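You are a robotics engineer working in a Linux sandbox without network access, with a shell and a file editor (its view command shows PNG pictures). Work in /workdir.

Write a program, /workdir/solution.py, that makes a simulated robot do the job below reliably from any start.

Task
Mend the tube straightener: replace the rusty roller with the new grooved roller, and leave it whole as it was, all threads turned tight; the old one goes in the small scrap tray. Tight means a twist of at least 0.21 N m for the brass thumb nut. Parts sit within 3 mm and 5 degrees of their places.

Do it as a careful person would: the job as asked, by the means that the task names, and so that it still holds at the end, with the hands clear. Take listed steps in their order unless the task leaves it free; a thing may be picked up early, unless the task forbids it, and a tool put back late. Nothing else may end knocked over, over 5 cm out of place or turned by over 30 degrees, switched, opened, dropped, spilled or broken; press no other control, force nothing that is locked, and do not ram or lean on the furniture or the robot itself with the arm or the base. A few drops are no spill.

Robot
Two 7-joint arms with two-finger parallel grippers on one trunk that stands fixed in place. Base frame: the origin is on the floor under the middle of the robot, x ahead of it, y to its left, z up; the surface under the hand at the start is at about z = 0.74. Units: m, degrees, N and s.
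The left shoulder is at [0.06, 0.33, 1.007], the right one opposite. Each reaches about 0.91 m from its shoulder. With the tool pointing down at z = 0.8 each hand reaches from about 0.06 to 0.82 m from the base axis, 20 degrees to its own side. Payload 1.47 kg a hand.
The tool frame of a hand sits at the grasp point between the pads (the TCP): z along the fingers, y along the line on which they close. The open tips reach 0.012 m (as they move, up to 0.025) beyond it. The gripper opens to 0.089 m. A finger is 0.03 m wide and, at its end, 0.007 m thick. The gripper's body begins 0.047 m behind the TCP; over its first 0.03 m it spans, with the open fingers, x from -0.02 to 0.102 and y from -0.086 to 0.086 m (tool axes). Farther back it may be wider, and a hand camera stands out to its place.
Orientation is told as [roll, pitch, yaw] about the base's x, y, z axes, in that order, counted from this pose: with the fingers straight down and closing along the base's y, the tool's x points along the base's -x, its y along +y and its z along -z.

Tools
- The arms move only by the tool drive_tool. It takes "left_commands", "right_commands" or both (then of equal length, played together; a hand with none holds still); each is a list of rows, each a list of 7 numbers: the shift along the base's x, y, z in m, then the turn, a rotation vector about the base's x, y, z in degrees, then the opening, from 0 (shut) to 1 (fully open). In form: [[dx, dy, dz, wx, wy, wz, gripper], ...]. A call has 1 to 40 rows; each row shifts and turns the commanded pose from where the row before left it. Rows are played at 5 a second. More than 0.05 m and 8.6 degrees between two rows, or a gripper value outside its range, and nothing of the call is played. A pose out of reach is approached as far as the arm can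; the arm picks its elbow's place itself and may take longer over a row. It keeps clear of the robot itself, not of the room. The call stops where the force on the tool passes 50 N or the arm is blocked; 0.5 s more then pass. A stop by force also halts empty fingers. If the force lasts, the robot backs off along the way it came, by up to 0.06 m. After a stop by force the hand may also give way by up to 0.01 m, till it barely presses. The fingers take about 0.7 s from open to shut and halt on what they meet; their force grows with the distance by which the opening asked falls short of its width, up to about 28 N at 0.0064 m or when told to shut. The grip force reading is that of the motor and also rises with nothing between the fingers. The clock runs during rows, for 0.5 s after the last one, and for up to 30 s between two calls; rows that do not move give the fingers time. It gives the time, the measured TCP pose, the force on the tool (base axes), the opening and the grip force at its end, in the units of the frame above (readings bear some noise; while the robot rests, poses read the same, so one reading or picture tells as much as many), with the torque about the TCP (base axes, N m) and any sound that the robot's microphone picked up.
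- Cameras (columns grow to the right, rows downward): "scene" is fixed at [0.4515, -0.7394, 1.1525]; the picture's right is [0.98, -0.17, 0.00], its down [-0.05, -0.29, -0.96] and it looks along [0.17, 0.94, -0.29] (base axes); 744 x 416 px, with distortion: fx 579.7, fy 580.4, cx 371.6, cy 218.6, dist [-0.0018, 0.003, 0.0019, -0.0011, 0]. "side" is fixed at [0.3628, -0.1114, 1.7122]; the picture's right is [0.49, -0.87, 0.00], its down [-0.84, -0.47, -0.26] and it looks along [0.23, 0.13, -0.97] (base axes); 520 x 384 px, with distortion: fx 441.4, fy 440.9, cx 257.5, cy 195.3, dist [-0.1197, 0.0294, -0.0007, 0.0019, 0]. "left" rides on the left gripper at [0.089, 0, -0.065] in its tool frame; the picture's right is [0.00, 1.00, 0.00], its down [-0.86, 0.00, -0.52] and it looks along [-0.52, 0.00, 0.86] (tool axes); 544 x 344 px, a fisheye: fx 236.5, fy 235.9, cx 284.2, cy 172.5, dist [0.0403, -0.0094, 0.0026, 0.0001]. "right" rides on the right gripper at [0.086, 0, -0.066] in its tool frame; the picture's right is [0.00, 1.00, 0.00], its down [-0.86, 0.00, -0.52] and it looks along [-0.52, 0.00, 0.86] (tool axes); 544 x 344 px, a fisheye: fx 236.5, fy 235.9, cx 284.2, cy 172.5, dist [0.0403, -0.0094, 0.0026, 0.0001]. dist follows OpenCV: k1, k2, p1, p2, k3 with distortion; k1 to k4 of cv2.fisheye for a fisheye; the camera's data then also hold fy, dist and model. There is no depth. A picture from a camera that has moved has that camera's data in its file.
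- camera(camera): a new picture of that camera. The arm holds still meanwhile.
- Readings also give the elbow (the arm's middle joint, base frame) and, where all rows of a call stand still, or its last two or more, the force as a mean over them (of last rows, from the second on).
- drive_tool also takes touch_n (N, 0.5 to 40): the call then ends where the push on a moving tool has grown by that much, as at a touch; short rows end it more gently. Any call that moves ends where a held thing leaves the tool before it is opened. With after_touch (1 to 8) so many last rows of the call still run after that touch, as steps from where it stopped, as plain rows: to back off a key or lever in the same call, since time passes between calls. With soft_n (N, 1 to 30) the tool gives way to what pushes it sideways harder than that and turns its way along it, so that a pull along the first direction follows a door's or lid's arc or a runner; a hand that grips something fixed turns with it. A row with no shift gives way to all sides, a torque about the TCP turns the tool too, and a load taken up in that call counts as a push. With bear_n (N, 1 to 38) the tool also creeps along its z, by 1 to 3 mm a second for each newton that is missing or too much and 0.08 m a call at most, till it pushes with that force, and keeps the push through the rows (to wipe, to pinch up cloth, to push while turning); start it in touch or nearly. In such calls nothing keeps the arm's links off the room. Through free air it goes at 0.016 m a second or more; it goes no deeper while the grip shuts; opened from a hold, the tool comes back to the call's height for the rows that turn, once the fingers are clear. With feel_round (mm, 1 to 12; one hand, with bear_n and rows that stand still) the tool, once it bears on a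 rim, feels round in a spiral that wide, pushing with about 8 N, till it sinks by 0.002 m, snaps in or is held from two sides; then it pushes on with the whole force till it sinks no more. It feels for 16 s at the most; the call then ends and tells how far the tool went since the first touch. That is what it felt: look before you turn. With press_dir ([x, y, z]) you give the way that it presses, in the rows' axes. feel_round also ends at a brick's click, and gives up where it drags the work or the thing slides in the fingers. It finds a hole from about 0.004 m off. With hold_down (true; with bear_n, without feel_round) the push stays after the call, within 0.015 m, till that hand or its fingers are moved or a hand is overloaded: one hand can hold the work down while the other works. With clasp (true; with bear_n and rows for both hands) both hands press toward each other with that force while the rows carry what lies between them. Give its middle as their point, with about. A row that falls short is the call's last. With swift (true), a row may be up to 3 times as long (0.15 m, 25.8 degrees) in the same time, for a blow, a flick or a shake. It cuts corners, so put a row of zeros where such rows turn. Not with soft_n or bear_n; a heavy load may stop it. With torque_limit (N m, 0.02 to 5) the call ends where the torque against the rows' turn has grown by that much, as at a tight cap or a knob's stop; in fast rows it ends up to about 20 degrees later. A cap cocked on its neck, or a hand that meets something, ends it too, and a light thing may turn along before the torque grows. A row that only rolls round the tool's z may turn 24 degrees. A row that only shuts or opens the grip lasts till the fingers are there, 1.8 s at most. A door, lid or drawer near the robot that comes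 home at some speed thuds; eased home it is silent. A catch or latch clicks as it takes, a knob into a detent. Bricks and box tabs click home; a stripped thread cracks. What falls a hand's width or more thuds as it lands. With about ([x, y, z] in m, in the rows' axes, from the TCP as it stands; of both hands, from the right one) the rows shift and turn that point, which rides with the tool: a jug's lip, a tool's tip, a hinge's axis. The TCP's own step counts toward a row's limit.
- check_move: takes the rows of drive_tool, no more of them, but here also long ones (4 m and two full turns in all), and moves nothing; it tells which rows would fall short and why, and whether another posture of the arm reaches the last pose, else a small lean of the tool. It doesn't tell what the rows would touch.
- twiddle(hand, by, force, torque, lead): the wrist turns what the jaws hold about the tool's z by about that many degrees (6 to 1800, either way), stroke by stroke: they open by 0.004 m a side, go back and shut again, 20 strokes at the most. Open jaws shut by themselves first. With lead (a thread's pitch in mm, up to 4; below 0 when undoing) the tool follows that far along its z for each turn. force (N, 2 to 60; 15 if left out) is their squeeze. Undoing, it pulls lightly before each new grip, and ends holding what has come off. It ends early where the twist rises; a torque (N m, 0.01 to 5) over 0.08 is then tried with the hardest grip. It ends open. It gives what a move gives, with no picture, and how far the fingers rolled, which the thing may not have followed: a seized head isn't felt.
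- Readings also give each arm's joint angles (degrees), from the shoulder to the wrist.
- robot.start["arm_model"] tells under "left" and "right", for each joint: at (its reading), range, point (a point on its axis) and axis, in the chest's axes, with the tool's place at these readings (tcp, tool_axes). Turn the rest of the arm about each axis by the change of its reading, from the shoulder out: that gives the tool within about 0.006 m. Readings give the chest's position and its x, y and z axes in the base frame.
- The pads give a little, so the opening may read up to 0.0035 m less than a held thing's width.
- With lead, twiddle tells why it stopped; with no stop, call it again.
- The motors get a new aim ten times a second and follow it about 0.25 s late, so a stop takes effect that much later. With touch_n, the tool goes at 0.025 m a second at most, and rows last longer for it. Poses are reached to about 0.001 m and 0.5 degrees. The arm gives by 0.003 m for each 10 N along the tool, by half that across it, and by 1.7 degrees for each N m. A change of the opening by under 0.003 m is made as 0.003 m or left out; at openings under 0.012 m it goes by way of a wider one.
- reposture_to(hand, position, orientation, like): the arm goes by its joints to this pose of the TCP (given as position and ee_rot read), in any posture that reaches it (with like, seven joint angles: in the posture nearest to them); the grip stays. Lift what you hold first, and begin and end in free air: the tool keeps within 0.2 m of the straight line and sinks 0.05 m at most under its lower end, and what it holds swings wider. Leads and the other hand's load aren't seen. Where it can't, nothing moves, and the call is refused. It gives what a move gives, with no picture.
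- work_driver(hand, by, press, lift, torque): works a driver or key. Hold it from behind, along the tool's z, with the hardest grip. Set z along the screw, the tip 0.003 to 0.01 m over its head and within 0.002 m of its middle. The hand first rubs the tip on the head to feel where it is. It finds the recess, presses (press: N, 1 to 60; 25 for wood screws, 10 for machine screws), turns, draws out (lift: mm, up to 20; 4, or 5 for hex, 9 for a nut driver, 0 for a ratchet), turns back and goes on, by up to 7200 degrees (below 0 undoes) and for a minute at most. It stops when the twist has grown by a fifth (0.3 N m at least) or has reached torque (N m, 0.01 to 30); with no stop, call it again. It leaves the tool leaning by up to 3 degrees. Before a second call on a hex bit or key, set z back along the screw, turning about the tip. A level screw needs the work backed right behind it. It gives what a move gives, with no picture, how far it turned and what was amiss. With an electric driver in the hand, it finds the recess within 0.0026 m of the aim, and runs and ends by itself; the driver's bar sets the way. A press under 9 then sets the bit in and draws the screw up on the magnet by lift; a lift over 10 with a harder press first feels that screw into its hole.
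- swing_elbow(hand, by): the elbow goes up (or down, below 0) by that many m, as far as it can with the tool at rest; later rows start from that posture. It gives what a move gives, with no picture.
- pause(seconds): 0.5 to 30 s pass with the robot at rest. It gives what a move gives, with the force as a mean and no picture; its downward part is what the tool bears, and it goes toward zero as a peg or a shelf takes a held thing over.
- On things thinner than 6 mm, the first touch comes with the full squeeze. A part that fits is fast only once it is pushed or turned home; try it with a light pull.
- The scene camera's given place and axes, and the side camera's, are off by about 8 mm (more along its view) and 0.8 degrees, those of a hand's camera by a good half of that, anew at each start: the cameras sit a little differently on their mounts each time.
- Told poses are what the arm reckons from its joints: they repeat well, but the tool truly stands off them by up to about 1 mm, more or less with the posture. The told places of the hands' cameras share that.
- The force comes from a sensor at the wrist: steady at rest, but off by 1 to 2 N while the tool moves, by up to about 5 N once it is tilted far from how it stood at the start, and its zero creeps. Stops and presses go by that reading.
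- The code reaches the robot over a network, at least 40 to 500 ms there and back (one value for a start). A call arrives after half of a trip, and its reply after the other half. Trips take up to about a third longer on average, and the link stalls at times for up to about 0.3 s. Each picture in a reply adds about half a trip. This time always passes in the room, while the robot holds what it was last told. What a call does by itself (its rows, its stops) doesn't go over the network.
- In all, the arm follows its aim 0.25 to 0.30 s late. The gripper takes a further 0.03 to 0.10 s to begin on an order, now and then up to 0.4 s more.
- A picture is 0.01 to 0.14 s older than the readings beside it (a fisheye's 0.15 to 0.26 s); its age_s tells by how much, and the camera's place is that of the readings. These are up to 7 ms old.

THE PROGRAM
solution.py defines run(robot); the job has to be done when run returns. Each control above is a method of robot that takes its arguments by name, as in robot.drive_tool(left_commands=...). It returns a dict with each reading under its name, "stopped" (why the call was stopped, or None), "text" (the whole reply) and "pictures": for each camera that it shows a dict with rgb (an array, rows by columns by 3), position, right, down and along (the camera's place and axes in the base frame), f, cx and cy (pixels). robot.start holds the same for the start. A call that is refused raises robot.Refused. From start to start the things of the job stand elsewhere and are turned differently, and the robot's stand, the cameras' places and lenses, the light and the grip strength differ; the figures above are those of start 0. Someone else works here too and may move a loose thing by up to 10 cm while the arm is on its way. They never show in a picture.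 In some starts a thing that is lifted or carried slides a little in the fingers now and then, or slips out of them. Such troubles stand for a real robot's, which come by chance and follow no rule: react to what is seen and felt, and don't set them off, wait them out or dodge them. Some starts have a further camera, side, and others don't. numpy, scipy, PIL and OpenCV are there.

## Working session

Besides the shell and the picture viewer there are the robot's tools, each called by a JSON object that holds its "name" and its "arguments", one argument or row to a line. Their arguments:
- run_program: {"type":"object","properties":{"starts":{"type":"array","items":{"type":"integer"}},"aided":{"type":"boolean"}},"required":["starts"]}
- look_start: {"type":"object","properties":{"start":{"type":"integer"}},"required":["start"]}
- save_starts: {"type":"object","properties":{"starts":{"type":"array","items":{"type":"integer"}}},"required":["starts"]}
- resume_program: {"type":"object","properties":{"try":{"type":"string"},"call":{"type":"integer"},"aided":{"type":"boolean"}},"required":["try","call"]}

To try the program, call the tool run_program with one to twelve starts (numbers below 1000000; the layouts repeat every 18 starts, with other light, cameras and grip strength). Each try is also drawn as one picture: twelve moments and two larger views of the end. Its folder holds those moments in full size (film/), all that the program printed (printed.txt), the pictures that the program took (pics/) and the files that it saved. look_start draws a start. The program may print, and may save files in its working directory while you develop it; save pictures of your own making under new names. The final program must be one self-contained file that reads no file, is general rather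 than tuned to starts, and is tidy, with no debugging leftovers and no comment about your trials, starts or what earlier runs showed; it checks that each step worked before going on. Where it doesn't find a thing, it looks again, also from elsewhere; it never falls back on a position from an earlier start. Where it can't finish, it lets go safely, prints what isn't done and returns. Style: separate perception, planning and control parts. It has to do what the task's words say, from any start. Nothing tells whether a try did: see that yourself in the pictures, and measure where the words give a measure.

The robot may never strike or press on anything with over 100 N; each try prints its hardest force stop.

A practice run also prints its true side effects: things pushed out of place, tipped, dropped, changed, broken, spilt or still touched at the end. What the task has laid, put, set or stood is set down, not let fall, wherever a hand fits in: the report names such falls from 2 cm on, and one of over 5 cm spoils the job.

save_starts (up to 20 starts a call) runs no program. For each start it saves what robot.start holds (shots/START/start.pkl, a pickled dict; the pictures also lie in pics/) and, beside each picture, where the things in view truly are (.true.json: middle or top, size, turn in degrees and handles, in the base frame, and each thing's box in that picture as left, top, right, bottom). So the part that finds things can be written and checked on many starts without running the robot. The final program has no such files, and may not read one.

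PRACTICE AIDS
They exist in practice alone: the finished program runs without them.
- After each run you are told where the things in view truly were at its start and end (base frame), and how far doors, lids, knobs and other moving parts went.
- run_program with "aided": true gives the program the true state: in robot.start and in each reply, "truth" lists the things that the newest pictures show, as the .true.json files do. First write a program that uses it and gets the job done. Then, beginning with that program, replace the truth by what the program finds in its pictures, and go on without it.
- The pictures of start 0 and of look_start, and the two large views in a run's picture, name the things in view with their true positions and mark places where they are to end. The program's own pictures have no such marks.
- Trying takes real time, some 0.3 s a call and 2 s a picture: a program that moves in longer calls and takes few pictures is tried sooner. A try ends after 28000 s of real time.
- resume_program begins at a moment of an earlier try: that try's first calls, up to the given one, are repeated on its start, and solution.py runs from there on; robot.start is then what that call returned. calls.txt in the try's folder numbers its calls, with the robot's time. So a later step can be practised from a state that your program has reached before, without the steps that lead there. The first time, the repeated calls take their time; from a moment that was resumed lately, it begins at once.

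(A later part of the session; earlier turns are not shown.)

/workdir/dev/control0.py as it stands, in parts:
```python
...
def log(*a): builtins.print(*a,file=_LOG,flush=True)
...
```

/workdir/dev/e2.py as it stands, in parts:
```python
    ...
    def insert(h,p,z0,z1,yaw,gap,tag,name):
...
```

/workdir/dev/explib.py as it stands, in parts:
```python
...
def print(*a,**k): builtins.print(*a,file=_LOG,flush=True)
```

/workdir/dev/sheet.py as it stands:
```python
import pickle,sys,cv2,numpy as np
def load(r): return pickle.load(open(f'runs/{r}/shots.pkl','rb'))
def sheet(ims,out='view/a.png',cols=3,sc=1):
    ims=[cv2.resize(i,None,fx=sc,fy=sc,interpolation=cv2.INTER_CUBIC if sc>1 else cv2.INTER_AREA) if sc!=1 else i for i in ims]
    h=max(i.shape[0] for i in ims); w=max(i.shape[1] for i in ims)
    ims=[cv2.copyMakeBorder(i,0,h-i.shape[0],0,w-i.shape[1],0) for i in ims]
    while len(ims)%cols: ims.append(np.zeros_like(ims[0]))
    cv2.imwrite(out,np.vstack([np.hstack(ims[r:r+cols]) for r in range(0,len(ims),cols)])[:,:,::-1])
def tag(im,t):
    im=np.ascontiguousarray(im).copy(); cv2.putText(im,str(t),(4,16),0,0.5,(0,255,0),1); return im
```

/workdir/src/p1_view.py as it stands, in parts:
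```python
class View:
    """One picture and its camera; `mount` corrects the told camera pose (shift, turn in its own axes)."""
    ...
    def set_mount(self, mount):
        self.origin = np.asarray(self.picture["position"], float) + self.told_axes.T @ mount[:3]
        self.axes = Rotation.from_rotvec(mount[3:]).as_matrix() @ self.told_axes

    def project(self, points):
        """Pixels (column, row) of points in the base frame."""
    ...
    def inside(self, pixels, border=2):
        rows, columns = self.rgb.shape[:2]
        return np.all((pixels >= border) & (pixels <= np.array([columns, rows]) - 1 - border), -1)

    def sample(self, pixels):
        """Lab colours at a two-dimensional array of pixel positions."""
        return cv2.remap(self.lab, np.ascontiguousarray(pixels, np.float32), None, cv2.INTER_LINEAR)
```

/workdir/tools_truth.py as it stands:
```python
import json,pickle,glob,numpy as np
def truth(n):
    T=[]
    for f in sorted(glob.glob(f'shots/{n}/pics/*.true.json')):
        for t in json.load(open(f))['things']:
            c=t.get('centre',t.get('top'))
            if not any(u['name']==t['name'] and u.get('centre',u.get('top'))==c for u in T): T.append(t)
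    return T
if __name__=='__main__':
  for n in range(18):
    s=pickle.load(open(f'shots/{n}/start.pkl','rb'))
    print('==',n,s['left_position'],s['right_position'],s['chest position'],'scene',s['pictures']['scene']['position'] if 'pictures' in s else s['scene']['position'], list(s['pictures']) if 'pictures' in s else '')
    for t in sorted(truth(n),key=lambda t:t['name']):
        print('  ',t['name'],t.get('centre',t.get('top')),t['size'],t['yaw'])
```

View /workdir/view/a.png

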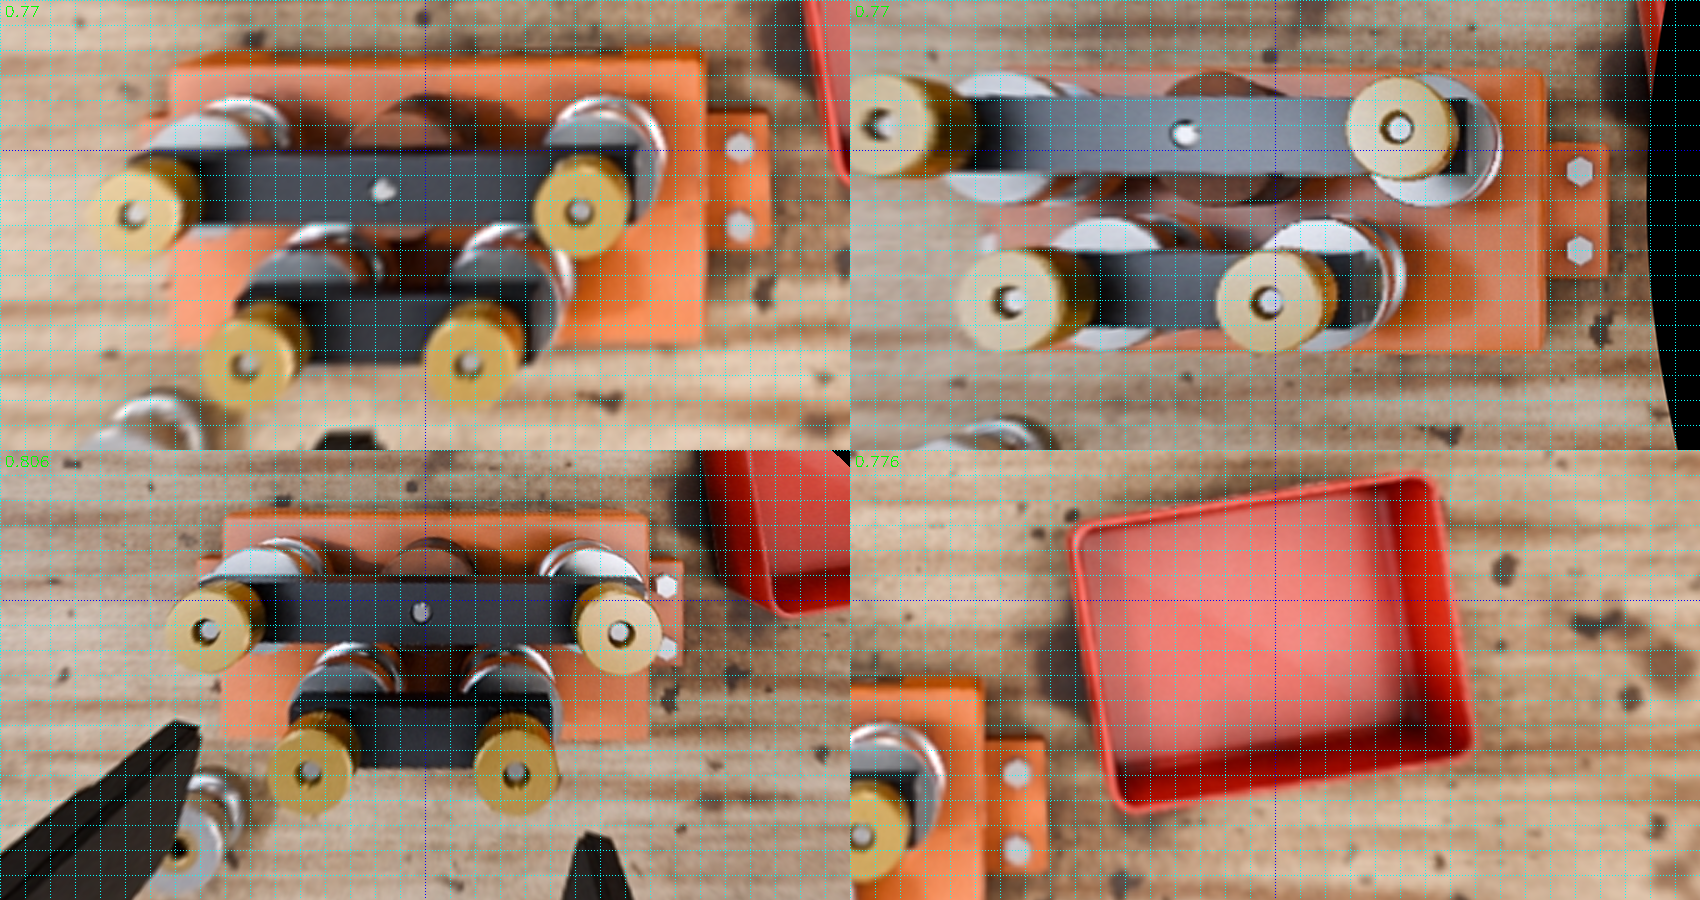

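```bash
cd /workdir; cat > src/p0_geom.py <<'E'
TABLE = 0.74                     # height of the bench top
FULL_GAP = 0.089                 # opening of a gripper
TOOL_DOWN = np.diag([-1.0, 1.0, -1.0])

# The straightener's own frame: origin on the bench under the middle pin of the long row,
# x toward the short row, y along the rows.
LONG_ROW = [(0.0, -0.072), (0.0, 0.0), (0.0, 0.072)]
SHORT_ROW = [(0.049, -0.036), (0.049, 0.036)]
BASE_MIDDLE, BASE_HALF, BASE_TOP = (0.0245, 0.0), (0.057, 0.108), 0.030
LUG_HALF, LUG_TOP = (0.028, 0.137), 0.012
ROLLER_SEAT, BAR_SEAT, NUT_SEAT, STUD_TOP = 0.031, 0.056, 0.066, 0.079
PIN_TOP = 0.065


def spin(yaw):
    """Rotation matrix for a turn of `yaw` degrees about the vertical."""
    return Rotation.from_euler("z", yaw, degrees=True).as_matrix()


def wrap(angle, period=360.0):
    return (angle + period / 2) % period - period / 2


@dataclass
class Pose:
    origin: np.ndarray
    axes: np.ndarray

    @staticmethod
    def level(x, y, z, yaw=0.0):
        return Pose(np.array([x, y, z], float), spin(yaw))

    @property
    def yaw(self):
        return math.degrees(math.atan2(-self.axes[0, 1], self.axes[1, 1]))

    def place(self, points):
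        return np.asarray(points, float) @ self.axes.T + self.origin

    def local(self, points):
        return (np.asarray(points, float) - self.origin) @ self.axes

    def at(self, x, y, z):
        return Pose(self.place([x, y, z]), self.axes)

    def nudged(self, change):
        """This pose after a shift and a small turn (rotation vector, rad), both in base axes."""
        return Pose(self.origin + change[:3], Rotation.from_rotvec(change[3:]).as_matrix() @ self.axes)


@dataclass
class Solid:
    """A box (three half sizes) or a cylinder (radius and half height) about the middle of `pose`."""
    pose: Pose
    half: tuple

    def distance(self, points):
        p = np.abs(self.pose.local(points))
        if len(self.half) == 2:
            p = np.stack([np.hypot(p[..., 0], p[..., 1]), p[..., 2]], -1)
        p = p - self.half
        return np.linalg.norm(np.maximum(p, 0), axis=-1) + np.minimum(p.max(-1), 0)


def distance_to(solids, points):
    nearest = np.full(np.shape(points)[:-1], np.inf)
    for solid in solids:
        nearest = np.minimum(nearest, solid.distance(points))
    return nearest


def circle(radius, z, count, middle=(0.0, 0.0)):
    """Edge points of a level circle, as rows of position and direction."""
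    a = (np.arange(count) + 0.5) * 2 * np.pi / count
    c, s, o = np.cos(a), np.sin(a), np.zeros(count)
    return np.stack([middle[0] + radius * c, middle[1] + radius * s, o + z, -s, c, o], -1)


def rectangle(half, z, spacing, corner=0.002):
    """Edge points of a level rectangle without its corners, as rows of position and direction."""
    rows = []
    for side in (-1, 1):
        rows += [[side * half[0], y, z, 0, side, 0] for y in spread(half[1] - corner, spacing)]
        rows += [[x, side * half[1], z, -side, 0, 0] for x in spread(half[0] - corner, spacing)]
    return np.array(rows, float)


def spread(half, spacing):
    return np.linspace(-half, half, int(2 * half / spacing) + 2)


def place_edges(pose, edges):
    return np.hstack([pose.place(edges[:, :3]), edges[:, 3:] @ pose.axes.T])


def tip_reach(gap):
    """How far the finger tips stand out beyond the tool point at this opening."""
    return float(np.interp(gap, [0.03, 0.046, 0.058, 0.075, 0.089], [0.025, 0.0235, 0.0215, 0.0175, 0.0124]))


def gripper_solids(tool, gap):
    tip = tip_reach(gap)
    solids = [Solid(tool.at(0, 0, -0.14), (0.038, 0.055, 0.07))]
    for side in (-1, 1):
        solids.append(Solid(tool.at(0, side * (gap / 2 + 0.004), tip - 0.03), (0.016, 0.004, 0.03)))
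        solids.append(Solid(tool.at(0, side * (gap / 2 + 0.008), tip - 0.04), (0.016, 0.008, 0.022)))
        solids.append(Solid(tool.at(0, side * (gap / 2 + 0.022), tip - 0.072), (0.018, 0.022, 0.028)))
    return solids
E
cat > src/p2_fit.py <<'E'
def visible(view, points, solids, margin=0.0):
    """Which points the camera sees past the given solids."""
    rays = view.origin - points
    length = np.linalg.norm(rays, axis=-1, keepdims=True)
    steps = np.minimum(np.geomspace(0.003, 0.16, 28), length - 0.01)
    along = points[:, None] + (rays / length)[:, None] * steps[..., None]
    return distance_to(solids, along).min(1) > margin


def find_edges(view, edges, reach):
    """For each model edge point, the nearest strong colour step across it: pixel, normal and strength."""
    pixels = view.project(edges[:, :3])
    along = view.project(edges[:, :3] + 1e-4 * edges[:, 3:]) - pixels
    along /= np.linalg.norm(along, axis=1, keepdims=True) + 1e-12
    normal = np.stack([along[:, 1], -along[:, 0]], -1)
    offsets = np.arange(-reach - 1, reach + 1.01, 0.25)
    across = pixels[:, None] + normal[:, None] * offsets[:, None]
    profile = sum(view.sample(across + along[:, None] * shift) for shift in (-1, 0, 1)) / 3
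    step = np.linalg.norm(profile[:, 4:] - profile[:, :-4], axis=-1)
    offsets = offsets[2:-2]
    middle = step[:, 1:-1]
    peaks = (middle >= step[:, :-2]) & (middle > step[:, 2:])
    merit = peaks * np.minimum(middle, 25) * np.exp(-0.5 * (offsets[1:-1] / reach) ** 2)
    best, rows = merit.argmax(1) + 1, np.arange(len(edges))
    before, top, after = (step[rows, best + i] for i in (-1, 0, 1))
    fine = 0.125 * (after - before) / np.maximum(2 * top - before - after, 1e-6)
    found = pixels + normal * (offsets[best] + np.clip(fine, -0.25, 0.25))[:, None]
    strength = np.clip((top - 2) / 6, 0, 1) * (merit.max(1) > 0) * view.inside(found)
    return found, normal, strength


def settle(sights, matches, change, freedom, spread_px):
    """Robust least squares of `change` on fixed edge matches; `freedom` is each entry's prior spread."""
    free = np.flatnonzero(freedom)
    strength = np.concatenate([m[2] for m in matches])

    def misfit(c):
        return np.concatenate([np.sum((view.project(edges[:, :3]) - found) * normal, 1)
                               for (view, edges), (found, normal, _) in zip(sights(c), matches)])

    for _ in range(4):
        residual = misfit(change)
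        slopes = np.stack([(misfit(change + 1e-6 * np.eye(len(change))[i]) - residual) / 1e-6 for i in free], 1)
        weight = strength / (1 + (residual / spread_px) ** 2) ** 2
        prior = 1 / freedom[free] ** 2
        step = np.linalg.solve(slopes.T @ (slopes * weight[:, None]) + np.diag(prior),
                               -slopes.T @ (weight * residual) - prior * change[free])
        change = change.copy()
        change[free] += step
    agreement = np.sum(strength * (np.abs(misfit(change)) < 0.8)) / max(len(strength), 1)
    return change, agreement


def fit_edges(sights, freedom, reaches, start=None):
    """Fit parameters so that `sights(parameters)`, a list of (view, edges), lies on the pictures' edges."""
    freedom = np.asarray(freedom, float)
    change, agreement = np.zeros(len(freedom)) if start is None else start, 0.0
    for reach in reaches:
        matches = [find_edges(view, edges, reach) for view, edges in sights(change)]
        change, agreement = settle(sights, matches, change, freedom, max(0.8, reach / 2))
    return change, agreement
E
cat > dev/base.py <<'E'
import sys; sys.path.insert(0,'dev')
from sheet import *
import math
from dataclasses import dataclass, field
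from scipy.spatial.transform import Rotation
E
cat > dev/t2.py <<'E'
exec(open('dev/base.py').read())
for f in ('p0_geom','p1_view','p2_fit'): exec(open(f'src/{f}.py').read())
def tool(s): return Pose(s['pos'],Rotation.from_euler('xyz',s['rot'],degrees=True).as_matrix()@TOOL_DOWN)
NUTS=[LONG_ROW[0],LONG_ROW[2]]+SHORT_ROW
def solids(F):
    S=[Solid(F.at(*c,0.043),(0.0225,0.0115)) for c in LONG_ROW+SHORT_ROW]+[Solid(F.at(*c,0.0755),(0.0145,0.005)) for c in NUTS]
    return S+[Solid(F.at(0,0,0.061),(0.0115,0.0875,0.0045)),Solid(F.at(0.049,0,0.061),(0.0115,0.0515,0.0045))]
def groups(d):
    G={'rim':np.vstack([circle(0.0147+d[0],0.081+d[1],48,c) for c in NUTS]),
       'bore':np.vstack([circle(0.0047+d[2],0.081,20,c) for c in NUTS]),
       'bar':np.vstack([rectangle((0.012+d[3],0.088),0.066+d[4],0.004),rectangle((0.012+d[3],0.052),0.066+d[4],0.004)+[0.049+d[9],0,0,0,0,0]]),
       'roll':np.vstack([circle(0.0227+d[5],0.055+d[6],48,c) for c in LONG_ROW+SHORT_ROW]),
       'base':rectangle((BASE_HALF[0]+d[7],BASE_HALF[1]+d[7]),BASE_TOP+d[8],0.006,0.01)+[*BASE_MIDDLE,0,0,0,0]}
    return G
def coarse(v,F,E):
    g=cv2.GaussianBlur(v.lab,(0,0),1.5); gx=cv2.Sobel(g,-1,1,0)/8; gy=cv2.Sobel(g,-1,0,1)/8
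    best=(-1,None)
    P=place_edges(F,E); px=v.project(P[:,:3]); t=v.project(P[:,:3]+1e-4*P[:,3:])-px; t/=np.linalg.norm(t,axis=1,keepdims=True)+1e-9
    D=np.array([[a,b,c] for a in np.arange(-.012,.0121,.001) for b in np.arange(-.012,.0121,.001) for c in (-.006,-.003,0,.003,.006)])
    q=v.project(P[None,:,:3]+D[:,None]).astype(np.float32)
    s=np.linalg.norm(cv2.remap(gx,q,None,1)*t[:,1,None]-cv2.remap(gy,q,None,1)*t[:,0,None],axis=-1)
    return D[np.minimum(s,6).mean(1).argmax()]
RES={}
ims=[]
for r in ['010_start5','011_start16','011_start6','011_start28','011_start31']:
  for side in ('left','right'):
    S=[s for s in load(r) if s['tag']=='calib' and s['side']==side]
    c=[t['centre'] for t in S[0]['truth'] if t['name']=='long tie bar'][0]
    F=Pose.level(c[0],c[1],TABLE); V=[View(s['pic']) for s in S]
    G=groups(np.zeros(10)); names=np.concatenate([[k]*len(e) for k,e in G.items()]); E=np.vstack(list(G.values()))
    vis=[];M=[]
    for v,s in zip(V,S):
        P=F.place(E[:,:3]); m=visible(v,P,solids(F))&visible(v,P,gripper_solids(tool(s),s['gap']),0.003)&v.inside(v.project(P)); vis.append(m)
        d=coarse(v,F,E[m&(names!='base')]); F1=F.nudged(np.r_[d,0,0,0])
        ch,ag=fit_edges(lambda c:[(v,place_edges(F1.nudged(c),E[m]))],[.004]*3+[.02]*3,[3,2,1.5])
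        M.append(find_edges(v,place_edges(F1.nudged(ch),E[m]),1.5))
    def sights(c):
        for v in V: v.set_mount(c[:6])
        Fk=F.nudged(np.r_[c[6:8],0,0,0,c[8]]); EE=np.vstack(list(groups(c[9:]).values()))
        return [(v,place_edges(Fk,EE[m])) for v,m in zip(V,vis)]
    fr=np.array([.006]*3+[.012]*3+[.01,.01,.05]+[.001]*10)
    c,_=settle(sights,M,np.zeros(19),fr,20); c,_=settle(sights,M,c,fr,2)
    c,ag=fit_edges(sights,fr,[2,1.5,1.5],c)
    print(r,side,'mount',np.round(c[:3]*1e3,1),np.round(np.degrees(c[3:6]),2),'F',np.round(c[6:8]*1e3,2),round(math.degrees(c[8]),2),'d',np.round(c[9:]*1e3,1),round(ag,2))
    if r=='011_start31' :
      for (v,e) in sights(c)[:3:2]:
        im=cv2.resize(v.rgb,None,fx=3,fy=3,interpolation=cv2.INTER_CUBIC)
        for p in v.project(e[:,:3]): cv2.circle(im,tuple(np.round((p*3+1)*16).astype(int)),20,(0,255,0),-1,cv2.LINE_AA,4)
        ims.append(im[50:800,400:1350])
sheet(ims[2:],cols=2)
E
python3 dev/t2.py
```

```text
Traceback (most recent call last):
  File "/workdir/dev/t2.py", line 42, in <module>
    c,_=settle(sights,M,np.zeros(19),fr,20); c,_=settle(sights,M,c,fr,2)
        ~~~~~~^^^^^^^^^^^^^^^^^^^^^^^^^^^^^
  File "<string>", line 42, in settle
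  File "<string>", line 39, in misfit
  File "/workdir/dev/t2.py", line 40, in sights
    return [(v,place_edges(Fk,EE[m])) for v,m in zip(V,vis)]
                              ~~^^^
IndexError: boolean index did not match indexed array along axis 0; size of axis is 778 but size of corresponding boolean axis is 782
```

View /workdir/view/a.png

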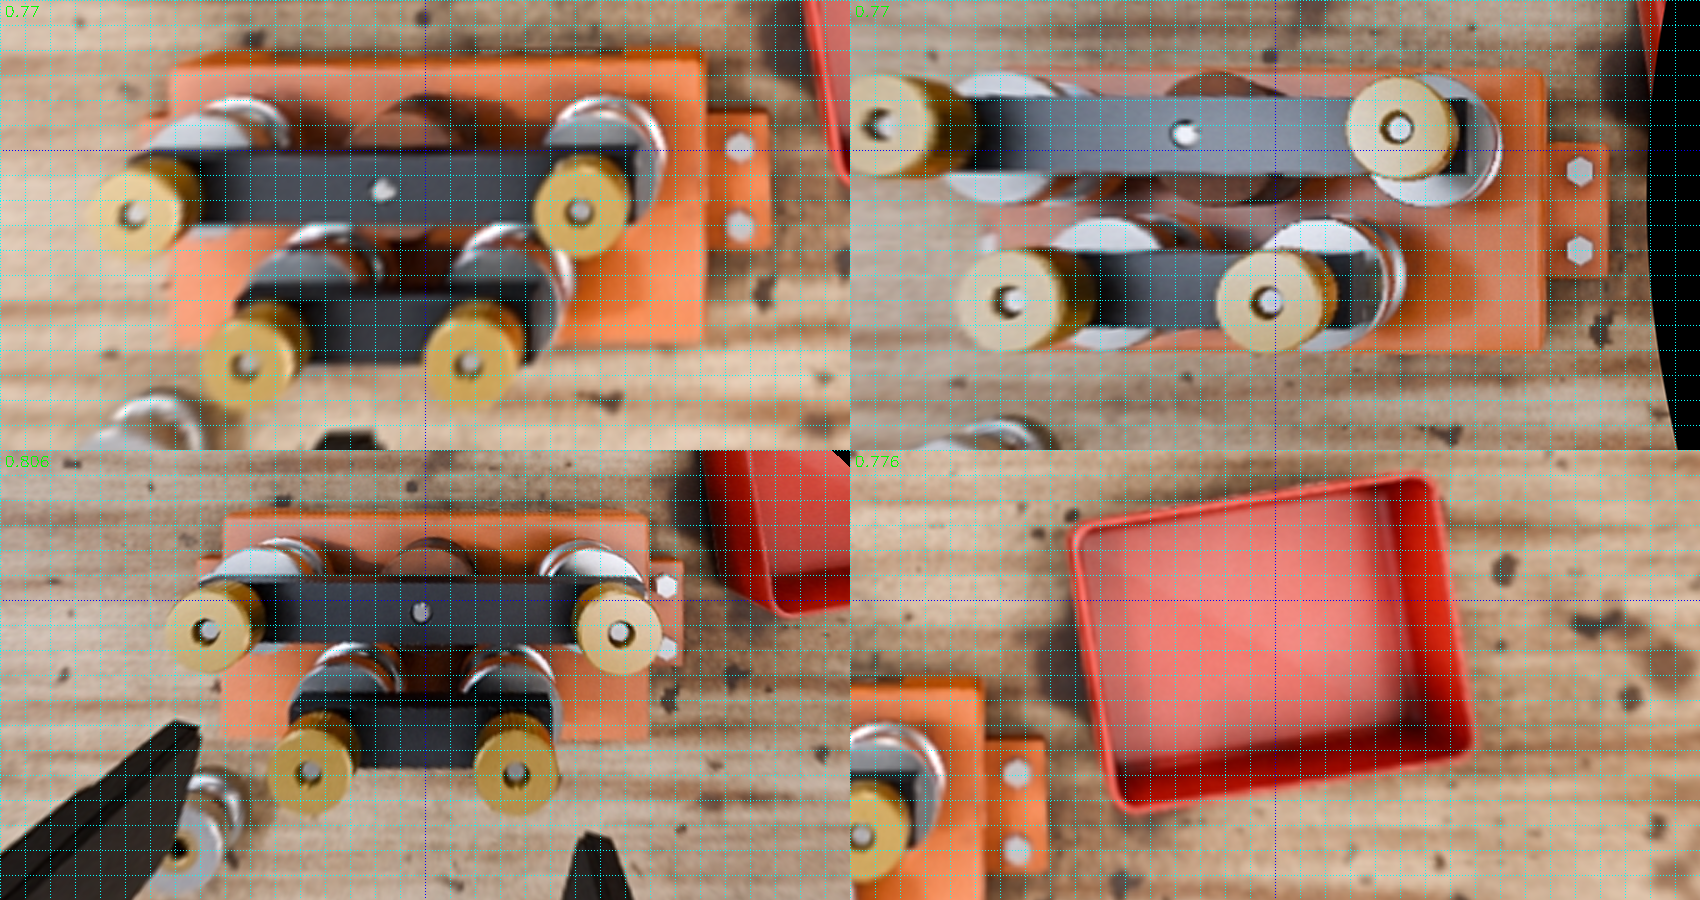

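```bash
cd /workdir; sed -i 's/int(2 \* half \/ spacing) + 2)/int(2 * half \/ spacing) + 2)/' src/p0_geom.py; python3 - <<'E'
s=open('dev/t2.py').read()
s=s.replace("def groups(d):","""def rect(half,z,sp,d,corner=0.002):
    e=rectangle(half,z,sp,corner); e[:,0]+=d*e[:,4]; e[:,1]-=d*e[:,3]; return e
def groups(d):""")
s=s.replace("rectangle((0.012+d[3],0.088),0.066+d[4],0.004)","rect((0.012,0.088),0.066+d[4],0.004,d[3])").replace("rectangle((0.012+d[3],0.052),0.066+d[4],0.004)","rect((0.012,0.052),0.066+d[4],0.004,d[3])").replace("rectangle((BASE_HALF[0]+d[7],BASE_HALF[1]+d[7]),BASE_TOP+d[8],0.006,0.01)","rect(BASE_HALF,BASE_TOP+d[8],0.006,d[7],0.01)")
open('dev/t2.py','w').write(s)
E
time python3 dev/t2.py
```

```text
010_start5 left mount [ 5.9  2.1 -2.6] [ 0.06 -0.1   0.25] F [ 0.95 -1.  ] -0.02 d [ 0.2 -0.8 -0.1 -0.1  0.1  0.1 -0.7  0.8 -2.3 -0. ] 0.79
010_start5 right mount [-2.4  3.7 11. ] [ 0.46 -0.03 -0.19] F [ 1.05 -0.41] -0.05 d [ 0.1 -0.9 -0.1 -0.1  0.1  0.1 -0.7  0.6 -2.2 -0. ] 0.75
011_start16 left mount [-1.3 -2.6 -2.6] [ 0.55 -0.67 -0.15] F [ 0.89 -0.32] 0.24 d [ 0.1 -0.9 -0.  -0.1 -0.2  0.1 -0.9 -1.2  1.7 -0. ] 0.8
011_start16 right mount [2.5 0.5 2.5] [-0.12  0.13  0.15] F [ 1.08 -0.03] -0.02 d [ 0.1 -0.8 -0.1 -0.1  0.1  0.1 -0.7  0.8 -2.5 -0. ] 0.78
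011_start6 left mount [4.9 0.5 7.6] [ 0.47 -0.59 -0.03] F [ 0.02 -0.34] 0.42 d [ 0.1 -0.9 -0.  -0.1 -0.1  0.2 -0.7  0.8 -2.1  0. ] 0.81
011_start6 right mount [ 3.2  2.4 -2.3] [-0.49 -0.13 -0.2 ] F [-0.01 -1.25] -0.19 d [ 0.1 -0.9 -0.  -0.1  0.   0.1 -0.7  0.7 -2.3 -0.1] 0.8
011_start28 left mount [0.8 2.2 0.8] [-0.05  0.1  -0.6 ] F [0.13 0.77] -0.34 d [ 0.1 -0.8 -0.1 -0.1 -0.1  0.1 -0.8  0.6 -2.3 -0.1] 0.8
011_start28 right mount [ 2.9  8.7 -0. ] [0.29 0.07 0.28] F [0.53 0.23] -0.09 d [ 0.1 -0.7 -0.1 -0.1 -0.2  0.2 -0.6  0.9 -2.3 -0.1] 0.75
011_start31 left mount [ 0.3  3.3 -1.3] [ 0.08  0.38 -0.53] F [1.48 0.44] -0.34 d [ 0.2 -0.8 -0.1 -0.1  0.   0.1 -0.7  0.8 -2.6 -0.1] 0.79
011_start31 right mount [ 0.8 -3.5  0.1] [-0.3  -0.25  0.46] F [1.14 0.93] 0.24 d [ 0.1 -0.9 -0.1 -0.1 -0.2  0.2 -0.8  0.2 -1.7  0. ] 0.77
real	0m11.730s
user	0m10.286s
sys	0m1.405s
```

```bash
cd /workdir
cat > dev/t3.py <<'E'
exec(open('dev/base.py').read())
for f in ('p0_geom','p1_view','p2_fit'): exec(open(f'src/{f}.py').read())
import matplotlib; matplotlib.use('Agg'); import matplotlib.pyplot as plt
E
python3 dev/t3.py; python3 -c "import sklearn" ; python3 -c "import torch"
```

```text
Traceback (most recent call last):
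  File "/workdir/dev/t3.py", line 3, in <module>
    import matplotlib; matplotlib.use('Agg'); import matplotlib.pyplot as plt
    ^^^^^^^^^^^^^^^^^
ModuleNotFoundError: No module named 'matplotlib'
Traceback (most recent call last):
  File "<string>", line 1, in <module>
    import sklearn
ModuleNotFoundError: No module named 'sklearn'
Traceback (most recent call last):
  File "<string>", line 1, in <module>
    import torch
ModuleNotFoundError: No module named 'torch'
```

{"name": "save_starts", "arguments": {
  "starts": [18,19,20,21,22,23,24,25,26,27,29,30,32,33,34,35,36,37,38,39]
}}

```text
shots/18: start.pkl, pics/000_scene.true.json, pics/000_right.true.json, pics/000_left.true.json, pics/000_side.true.json
shots/19: start.pkl, pics/000_scene.true.json, pics/000_right.true.json, pics/000_left.true.json, pics/000_side.true.json
shots/20: start.pkl, pics/000_scene.true.json, pics/000_right.true.json, pics/000_left.true.json, pics/000_side.true.json
shots/21: start.pkl, pics/000_scene.true.json, pics/000_right.true.json, pics/000_left.true.json, pics/000_side.true.json
shots/22: start.pkl, pics/000_scene.true.json, pics/000_right.true.json, pics/000_left.true.json, pics/000_side.true.json
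shots/23: start.pkl, pics/000_scene.true.json, pics/000_right.true.json, pics/000_left.true.json, pics/000_side.true.json
shots/24: start.pkl, pics/000_scene.true.json, pics/000_right.true.json, pics/000_left.true.json, pics/000_side.true.json
shots/25: start.pkl, pics/000_scene.true.json, pics/000_right.true.json, pics/000_left.true.json, pics/000_side.true.json
shots/26: start.pkl, pics/000_scene.true.json, pics/000_right.true.json, pics/000_left.true.json, pics/000_side.true.json
shots/27: start.pkl, pics/000_scene.true.json, pics/000_right.true.json, pics/000_left.true.json, pics/000_side.true.json
shots/29: start.pkl, pics/000_scene.true.json, pics/000_right.true.json, pics/000_left.true.json, pics/000_side.true.json
shots/30: start.pkl, pics/000_scene.true.json, pics/000_right.true.json, pics/000_left.true.json, pics/000_side.true.json
shots/32: start.pkl, pics/000_scene.true.json, pics/000_right.true.json, pics/000_left.true.json, pics/000_side.true.json
shots/33: start.pkl, pics/000_scene.true.json, pics/000_right.true.json, pics/000_left.true.json, pics/000_side.true.json
shots/34: start.pkl, pics/000_scene.true.json, pics/000_right.true.json, pics/000_left.true.json, pics/000_side.true.json
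shots/35: start.pkl, pics/000_scene.true.json, pics/000_right.true.json, pics/000_left.true.json, pics/000_side.true.json
shots/36: start.pkl, pics/000_scene.true.json, pics/000_right.true.json, pics/000_left.true.json, pics/000_side.true.json
shots/37: start.pkl, pics/000_scene.true.json, pics/000_right.true.json, pics/000_left.true.json, pics/000_side.true.json
shots/38: start.pkl, pics/000_scene.true.json, pics/000_right.true.json, pics/000_left.true.json, pics/000_side.true.json
shots/39: start.pkl, pics/000_scene.true.json, pics/000_right.true.json, pics/000_left.true.json, pics/000_side.true.json
```

```bash
cd /workdir; cat > dev/t3.py <<'E'
exec(open('dev/base.py').read())
for f in ('p0_geom','p1_view','p2_fit'): exec(open(f'src/{f}.py').read())
import glob,json,collections
from tools_truth import truth
D=collections.defaultdict(list)
def feats(v,c):
    X,Y=np.meshgrid(np.arange(-0.12,0.2,0.004),np.arange(-0.45,0.45,0.004)); P=np.stack([X+c[0],Y+c[1],X*0+TABLE],-1)
    px=v.project(P); ok=v.inside(px); L=np.log(v.rgb.astype(np.float32)+8)
    ref=np.median(cv2.remap(L,px.astype(np.float32),None,1)[ok],0); L=L-ref
    return np.stack([L[...,0]-L[...,1],L[...,1]-L[...,2],L[...,1]],-1),np.exp(ref)-8
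def add(name,v,f,P,best=None):
    px=v.project(P); 
    if not v.inside(px,5).all(): return
    s=cv2.remap(f,px[None].astype(np.float32),None,1)[0]; D[name].append(np.median(s,0))
    if name=='wood': D['woodpx']+=list(s[::5])
pics=[]
for d in glob.glob('shots/*'):
    n=int(d.split('/')[1]); s=pickle.load(open(d+'/start.pkl','rb'))
    pics+=[(s['pictures'][c],truth(n)) for c in ('left','right')]
for r in ['010_start5','011_start16','011_start6','011_start28','011_start31']:
    S=load(r); T=[t for s in S[:8] for t in s['truth']]; U=[]
    for t in T:
        if t not in U: U.append(t)
    pics+=[(s['pic'],U) for s in S[:8]]
refs=[]
for pic,T in pics:
    v=View(pic); c=[t['centre'] for t in T if t['name']=='long tie bar'][0]; f,ref=feats(v,c); refs.append(ref); F=Pose.level(c[0],c[1],TABLE)
    add('wood',v,f,F.place([[-0.08,y,0] for y in np.linspace(-.1,.1,50)]))
    add('orange',v,f,F.place([[0.055,y,.03] for y in (-.09,-.085,-.095)])); add('orange',v,f,F.place([[0.055,y,.03] for y in (.09,.085,.095)]))
    add('bar',v,f,F.place([[0,y,.066] for y in (-.03,.03,.02)]))
    for t in T:
        p=np.array(t.get('centre',t.get('top')))
        if t['name']=='brass thumb nut': add('brass',v,f,p+circle(0.009,0.0075,16)[:,:3])
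        if t['name']=='grooved roller' and p[2]<.76: add('steel',v,f,p+circle(0.016,0.012,16)[:,:3])
        if t['name']=='strt scrap': add('trayfloor',v,f,p+circle(0.02,0.0,16)[:,:3]); add('trayrim',v,f,Pose.level(*p,t['yaw']).place(rectangle((0.07,0.055),0.025,0.01)[:,:3]))
np.set_printoptions(precision=2,suppress=True)
print('ref',np.percentile(refs,[0,50,100],0).round())
for k,a in D.items():
    a=np.array(a); a=a[a[:,2]>-1.35] if k!='bar' else a
    print(k,len(a),*[np.percentile(a[:,i],[3,15,50,85,97]) for i in range(3)])
E
PYTHONPATH=. python3 dev/t3.py
```

```text
Traceback (most recent call last):
  File "/workdir/dev/t3.py", line 1, in <module>
    exec(open('dev/base.py').read())
    ~~~~^^^^^^^^^^^^^^^^^^^^^^^^^^^^
  File "<string>", line 2, in <module>
  File "/workdir/dev/sheet.py", line 1, in <module>
    import pickle,sys,cv2,numpy as np
ModuleNotFoundError: No module named 'cv2'
```

```bash
cd /workdir; ls; ls dev src runs; cat src/p0_geom.py
```

```text
dev
pics
runs
shots
solution.py
src
start0
tools_truth.py
view
dev:
base.py
control0.py
e1.py
e2.py
e3.py
explib.py
mont.py
sheet.py
t1.py
t2.py
t3.py

runs:
002_start0
003_start0
004_start0
005_start0
006_start0
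007_start0
008_start0
009_start0
010_start5
011_start16
011_start28
011_start31
011_start6

src:
p0_geom.py
p1_view.py
p2_fit.py
TABLE = 0.74                     # height of the bench top
FULL_GAP = 0.089                 # opening of a gripper
TOOL_DOWN = np.diag([-1.0, 1.0, -1.0])

# The straightener's own frame: origin on the bench under the middle pin of the long row,
# x toward the short row, y along the rows.
LONG_ROW = [(0.0, -0.072), (0.0, 0.0), (0.0, 0.072)]
SHORT_ROW = [(0.049, -0.036), (0.049, 0.036)]
BASE_MIDDLE, BASE_HALF, BASE_TOP = (0.0245, 0.0), (0.057, 0.108), 0.030
LUG_HALF, LUG_TOP = (0.028, 0.137), 0.012
ROLLER_SEAT, BAR_SEAT, NUT_SEAT, STUD_TOP = 0.031, 0.056, 0.066, 0.079
PIN_TOP = 0.065


def spin(yaw):
    """Rotation matrix for a turn of `yaw` degrees about the vertical."""
    return Rotation.from_euler("z", yaw, degrees=True).as_matrix()


def wrap(angle, period=360.0):
    return (angle + period / 2) % period - period / 2


@dataclass
class Pose:
    origin: np.ndarray
    axes: np.ndarray

    @staticmethod
    def level(x, y, z, yaw=0.0):
        return Pose(np.array([x, y, z], float), spin(yaw))

    @property
    def yaw(self):
        return math.degrees(math.atan2(-self.axes[0, 1], self.axes[1, 1]))

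    def place(self, points):
        return np.asarray(points, float) @ self.axes.T + self.origin

    def local(self, points):
        return (np.asarray(points, float) - self.origin) @ self.axes

    def at(self, x, y, z):
        return Pose(self.place([x, y, z]), self.axes)

    def nudged(self, change):
        """This pose after a shift and a small turn (rotation vector, rad), both in base axes."""
        return Pose(self.origin + change[:3], Rotation.from_rotvec(change[3:]).as_matrix() @ self.axes)


@dataclass
class Solid:
    """A box (three half sizes) or a cylinder (radius and half height) about the middle of `pose`."""
    pose: Pose
    half: tuple

    def distance(self, points):
        p = np.abs(self.pose.local(points))
        if len(self.half) == 2:
            p = np.stack([np.hypot(p[..., 0], p[..., 1]), p[..., 2]], -1)
        p = p - self.half
        return np.linalg.norm(np.maximum(p, 0), axis=-1) + np.minimum(p.max(-1), 0)


def distance_to(solids, points):
    nearest = np.full(np.shape(points)[:-1], np.inf)
    for solid in solids:
        nearest = np.minimum(nearest, solid.distance(points))
    return nearest


def circle(radius, z, count, middle=(0.0, 0.0)):
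    """Edge points of a level circle, as rows of position and direction."""
    a = (np.arange(count) + 0.5) * 2 * np.pi / count
    c, s, o = np.cos(a), np.sin(a), np.zeros(count)
    return np.stack([middle[0] + radius * c, middle[1] + radius * s, o + z, -s, c, o], -1)


def rectangle(half, z, spacing, corner=0.002):
    """Edge points of a level rectangle without its corners, as rows of position and direction."""
    rows = []
    for side in (-1, 1):
        rows += [[side * half[0], y, z, 0, side, 0] for y in spread(half[1] - corner, spacing)]
        rows += [[x, side * half[1], z, -side, 0, 0] for x in spread(half[0] - corner, spacing)]
    return np.array(rows, float)


def spread(half, spacing):
    return np.linspace(-half, half, int(2 * half / spacing) + 2)


def place_edges(pose, edges):
    return np.hstack([pose.place(edges[:, :3]), edges[:, 3:] @ pose.axes.T])


def tip_reach(gap):
    """How far the finger tips stand out beyond the tool point at this opening."""
    return float(np.interp(gap, [0.03, 0.046, 0.058, 0.075, 0.089], [0.025, 0.0235, 0.0215, 0.0175, 0.0124]))


def gripper_solids(tool, gap):
    tip = tip_reach(gap)
    solids = [Solid(tool.at(0, 0, -0.14), (0.038, 0.055, 0.07))]
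    for side in (-1, 1):
        solids.append(Solid(tool.at(0, side * (gap / 2 + 0.004), tip - 0.03), (0.016, 0.004, 0.03)))
        solids.append(Solid(tool.at(0, side * (gap / 2 + 0.008), tip - 0.04), (0.016, 0.008, 0.022)))
        solids.append(Solid(tool.at(0, side * (gap / 2 + 0.022), tip - 0.072), (0.018, 0.022, 0.028)))
    return solids
```

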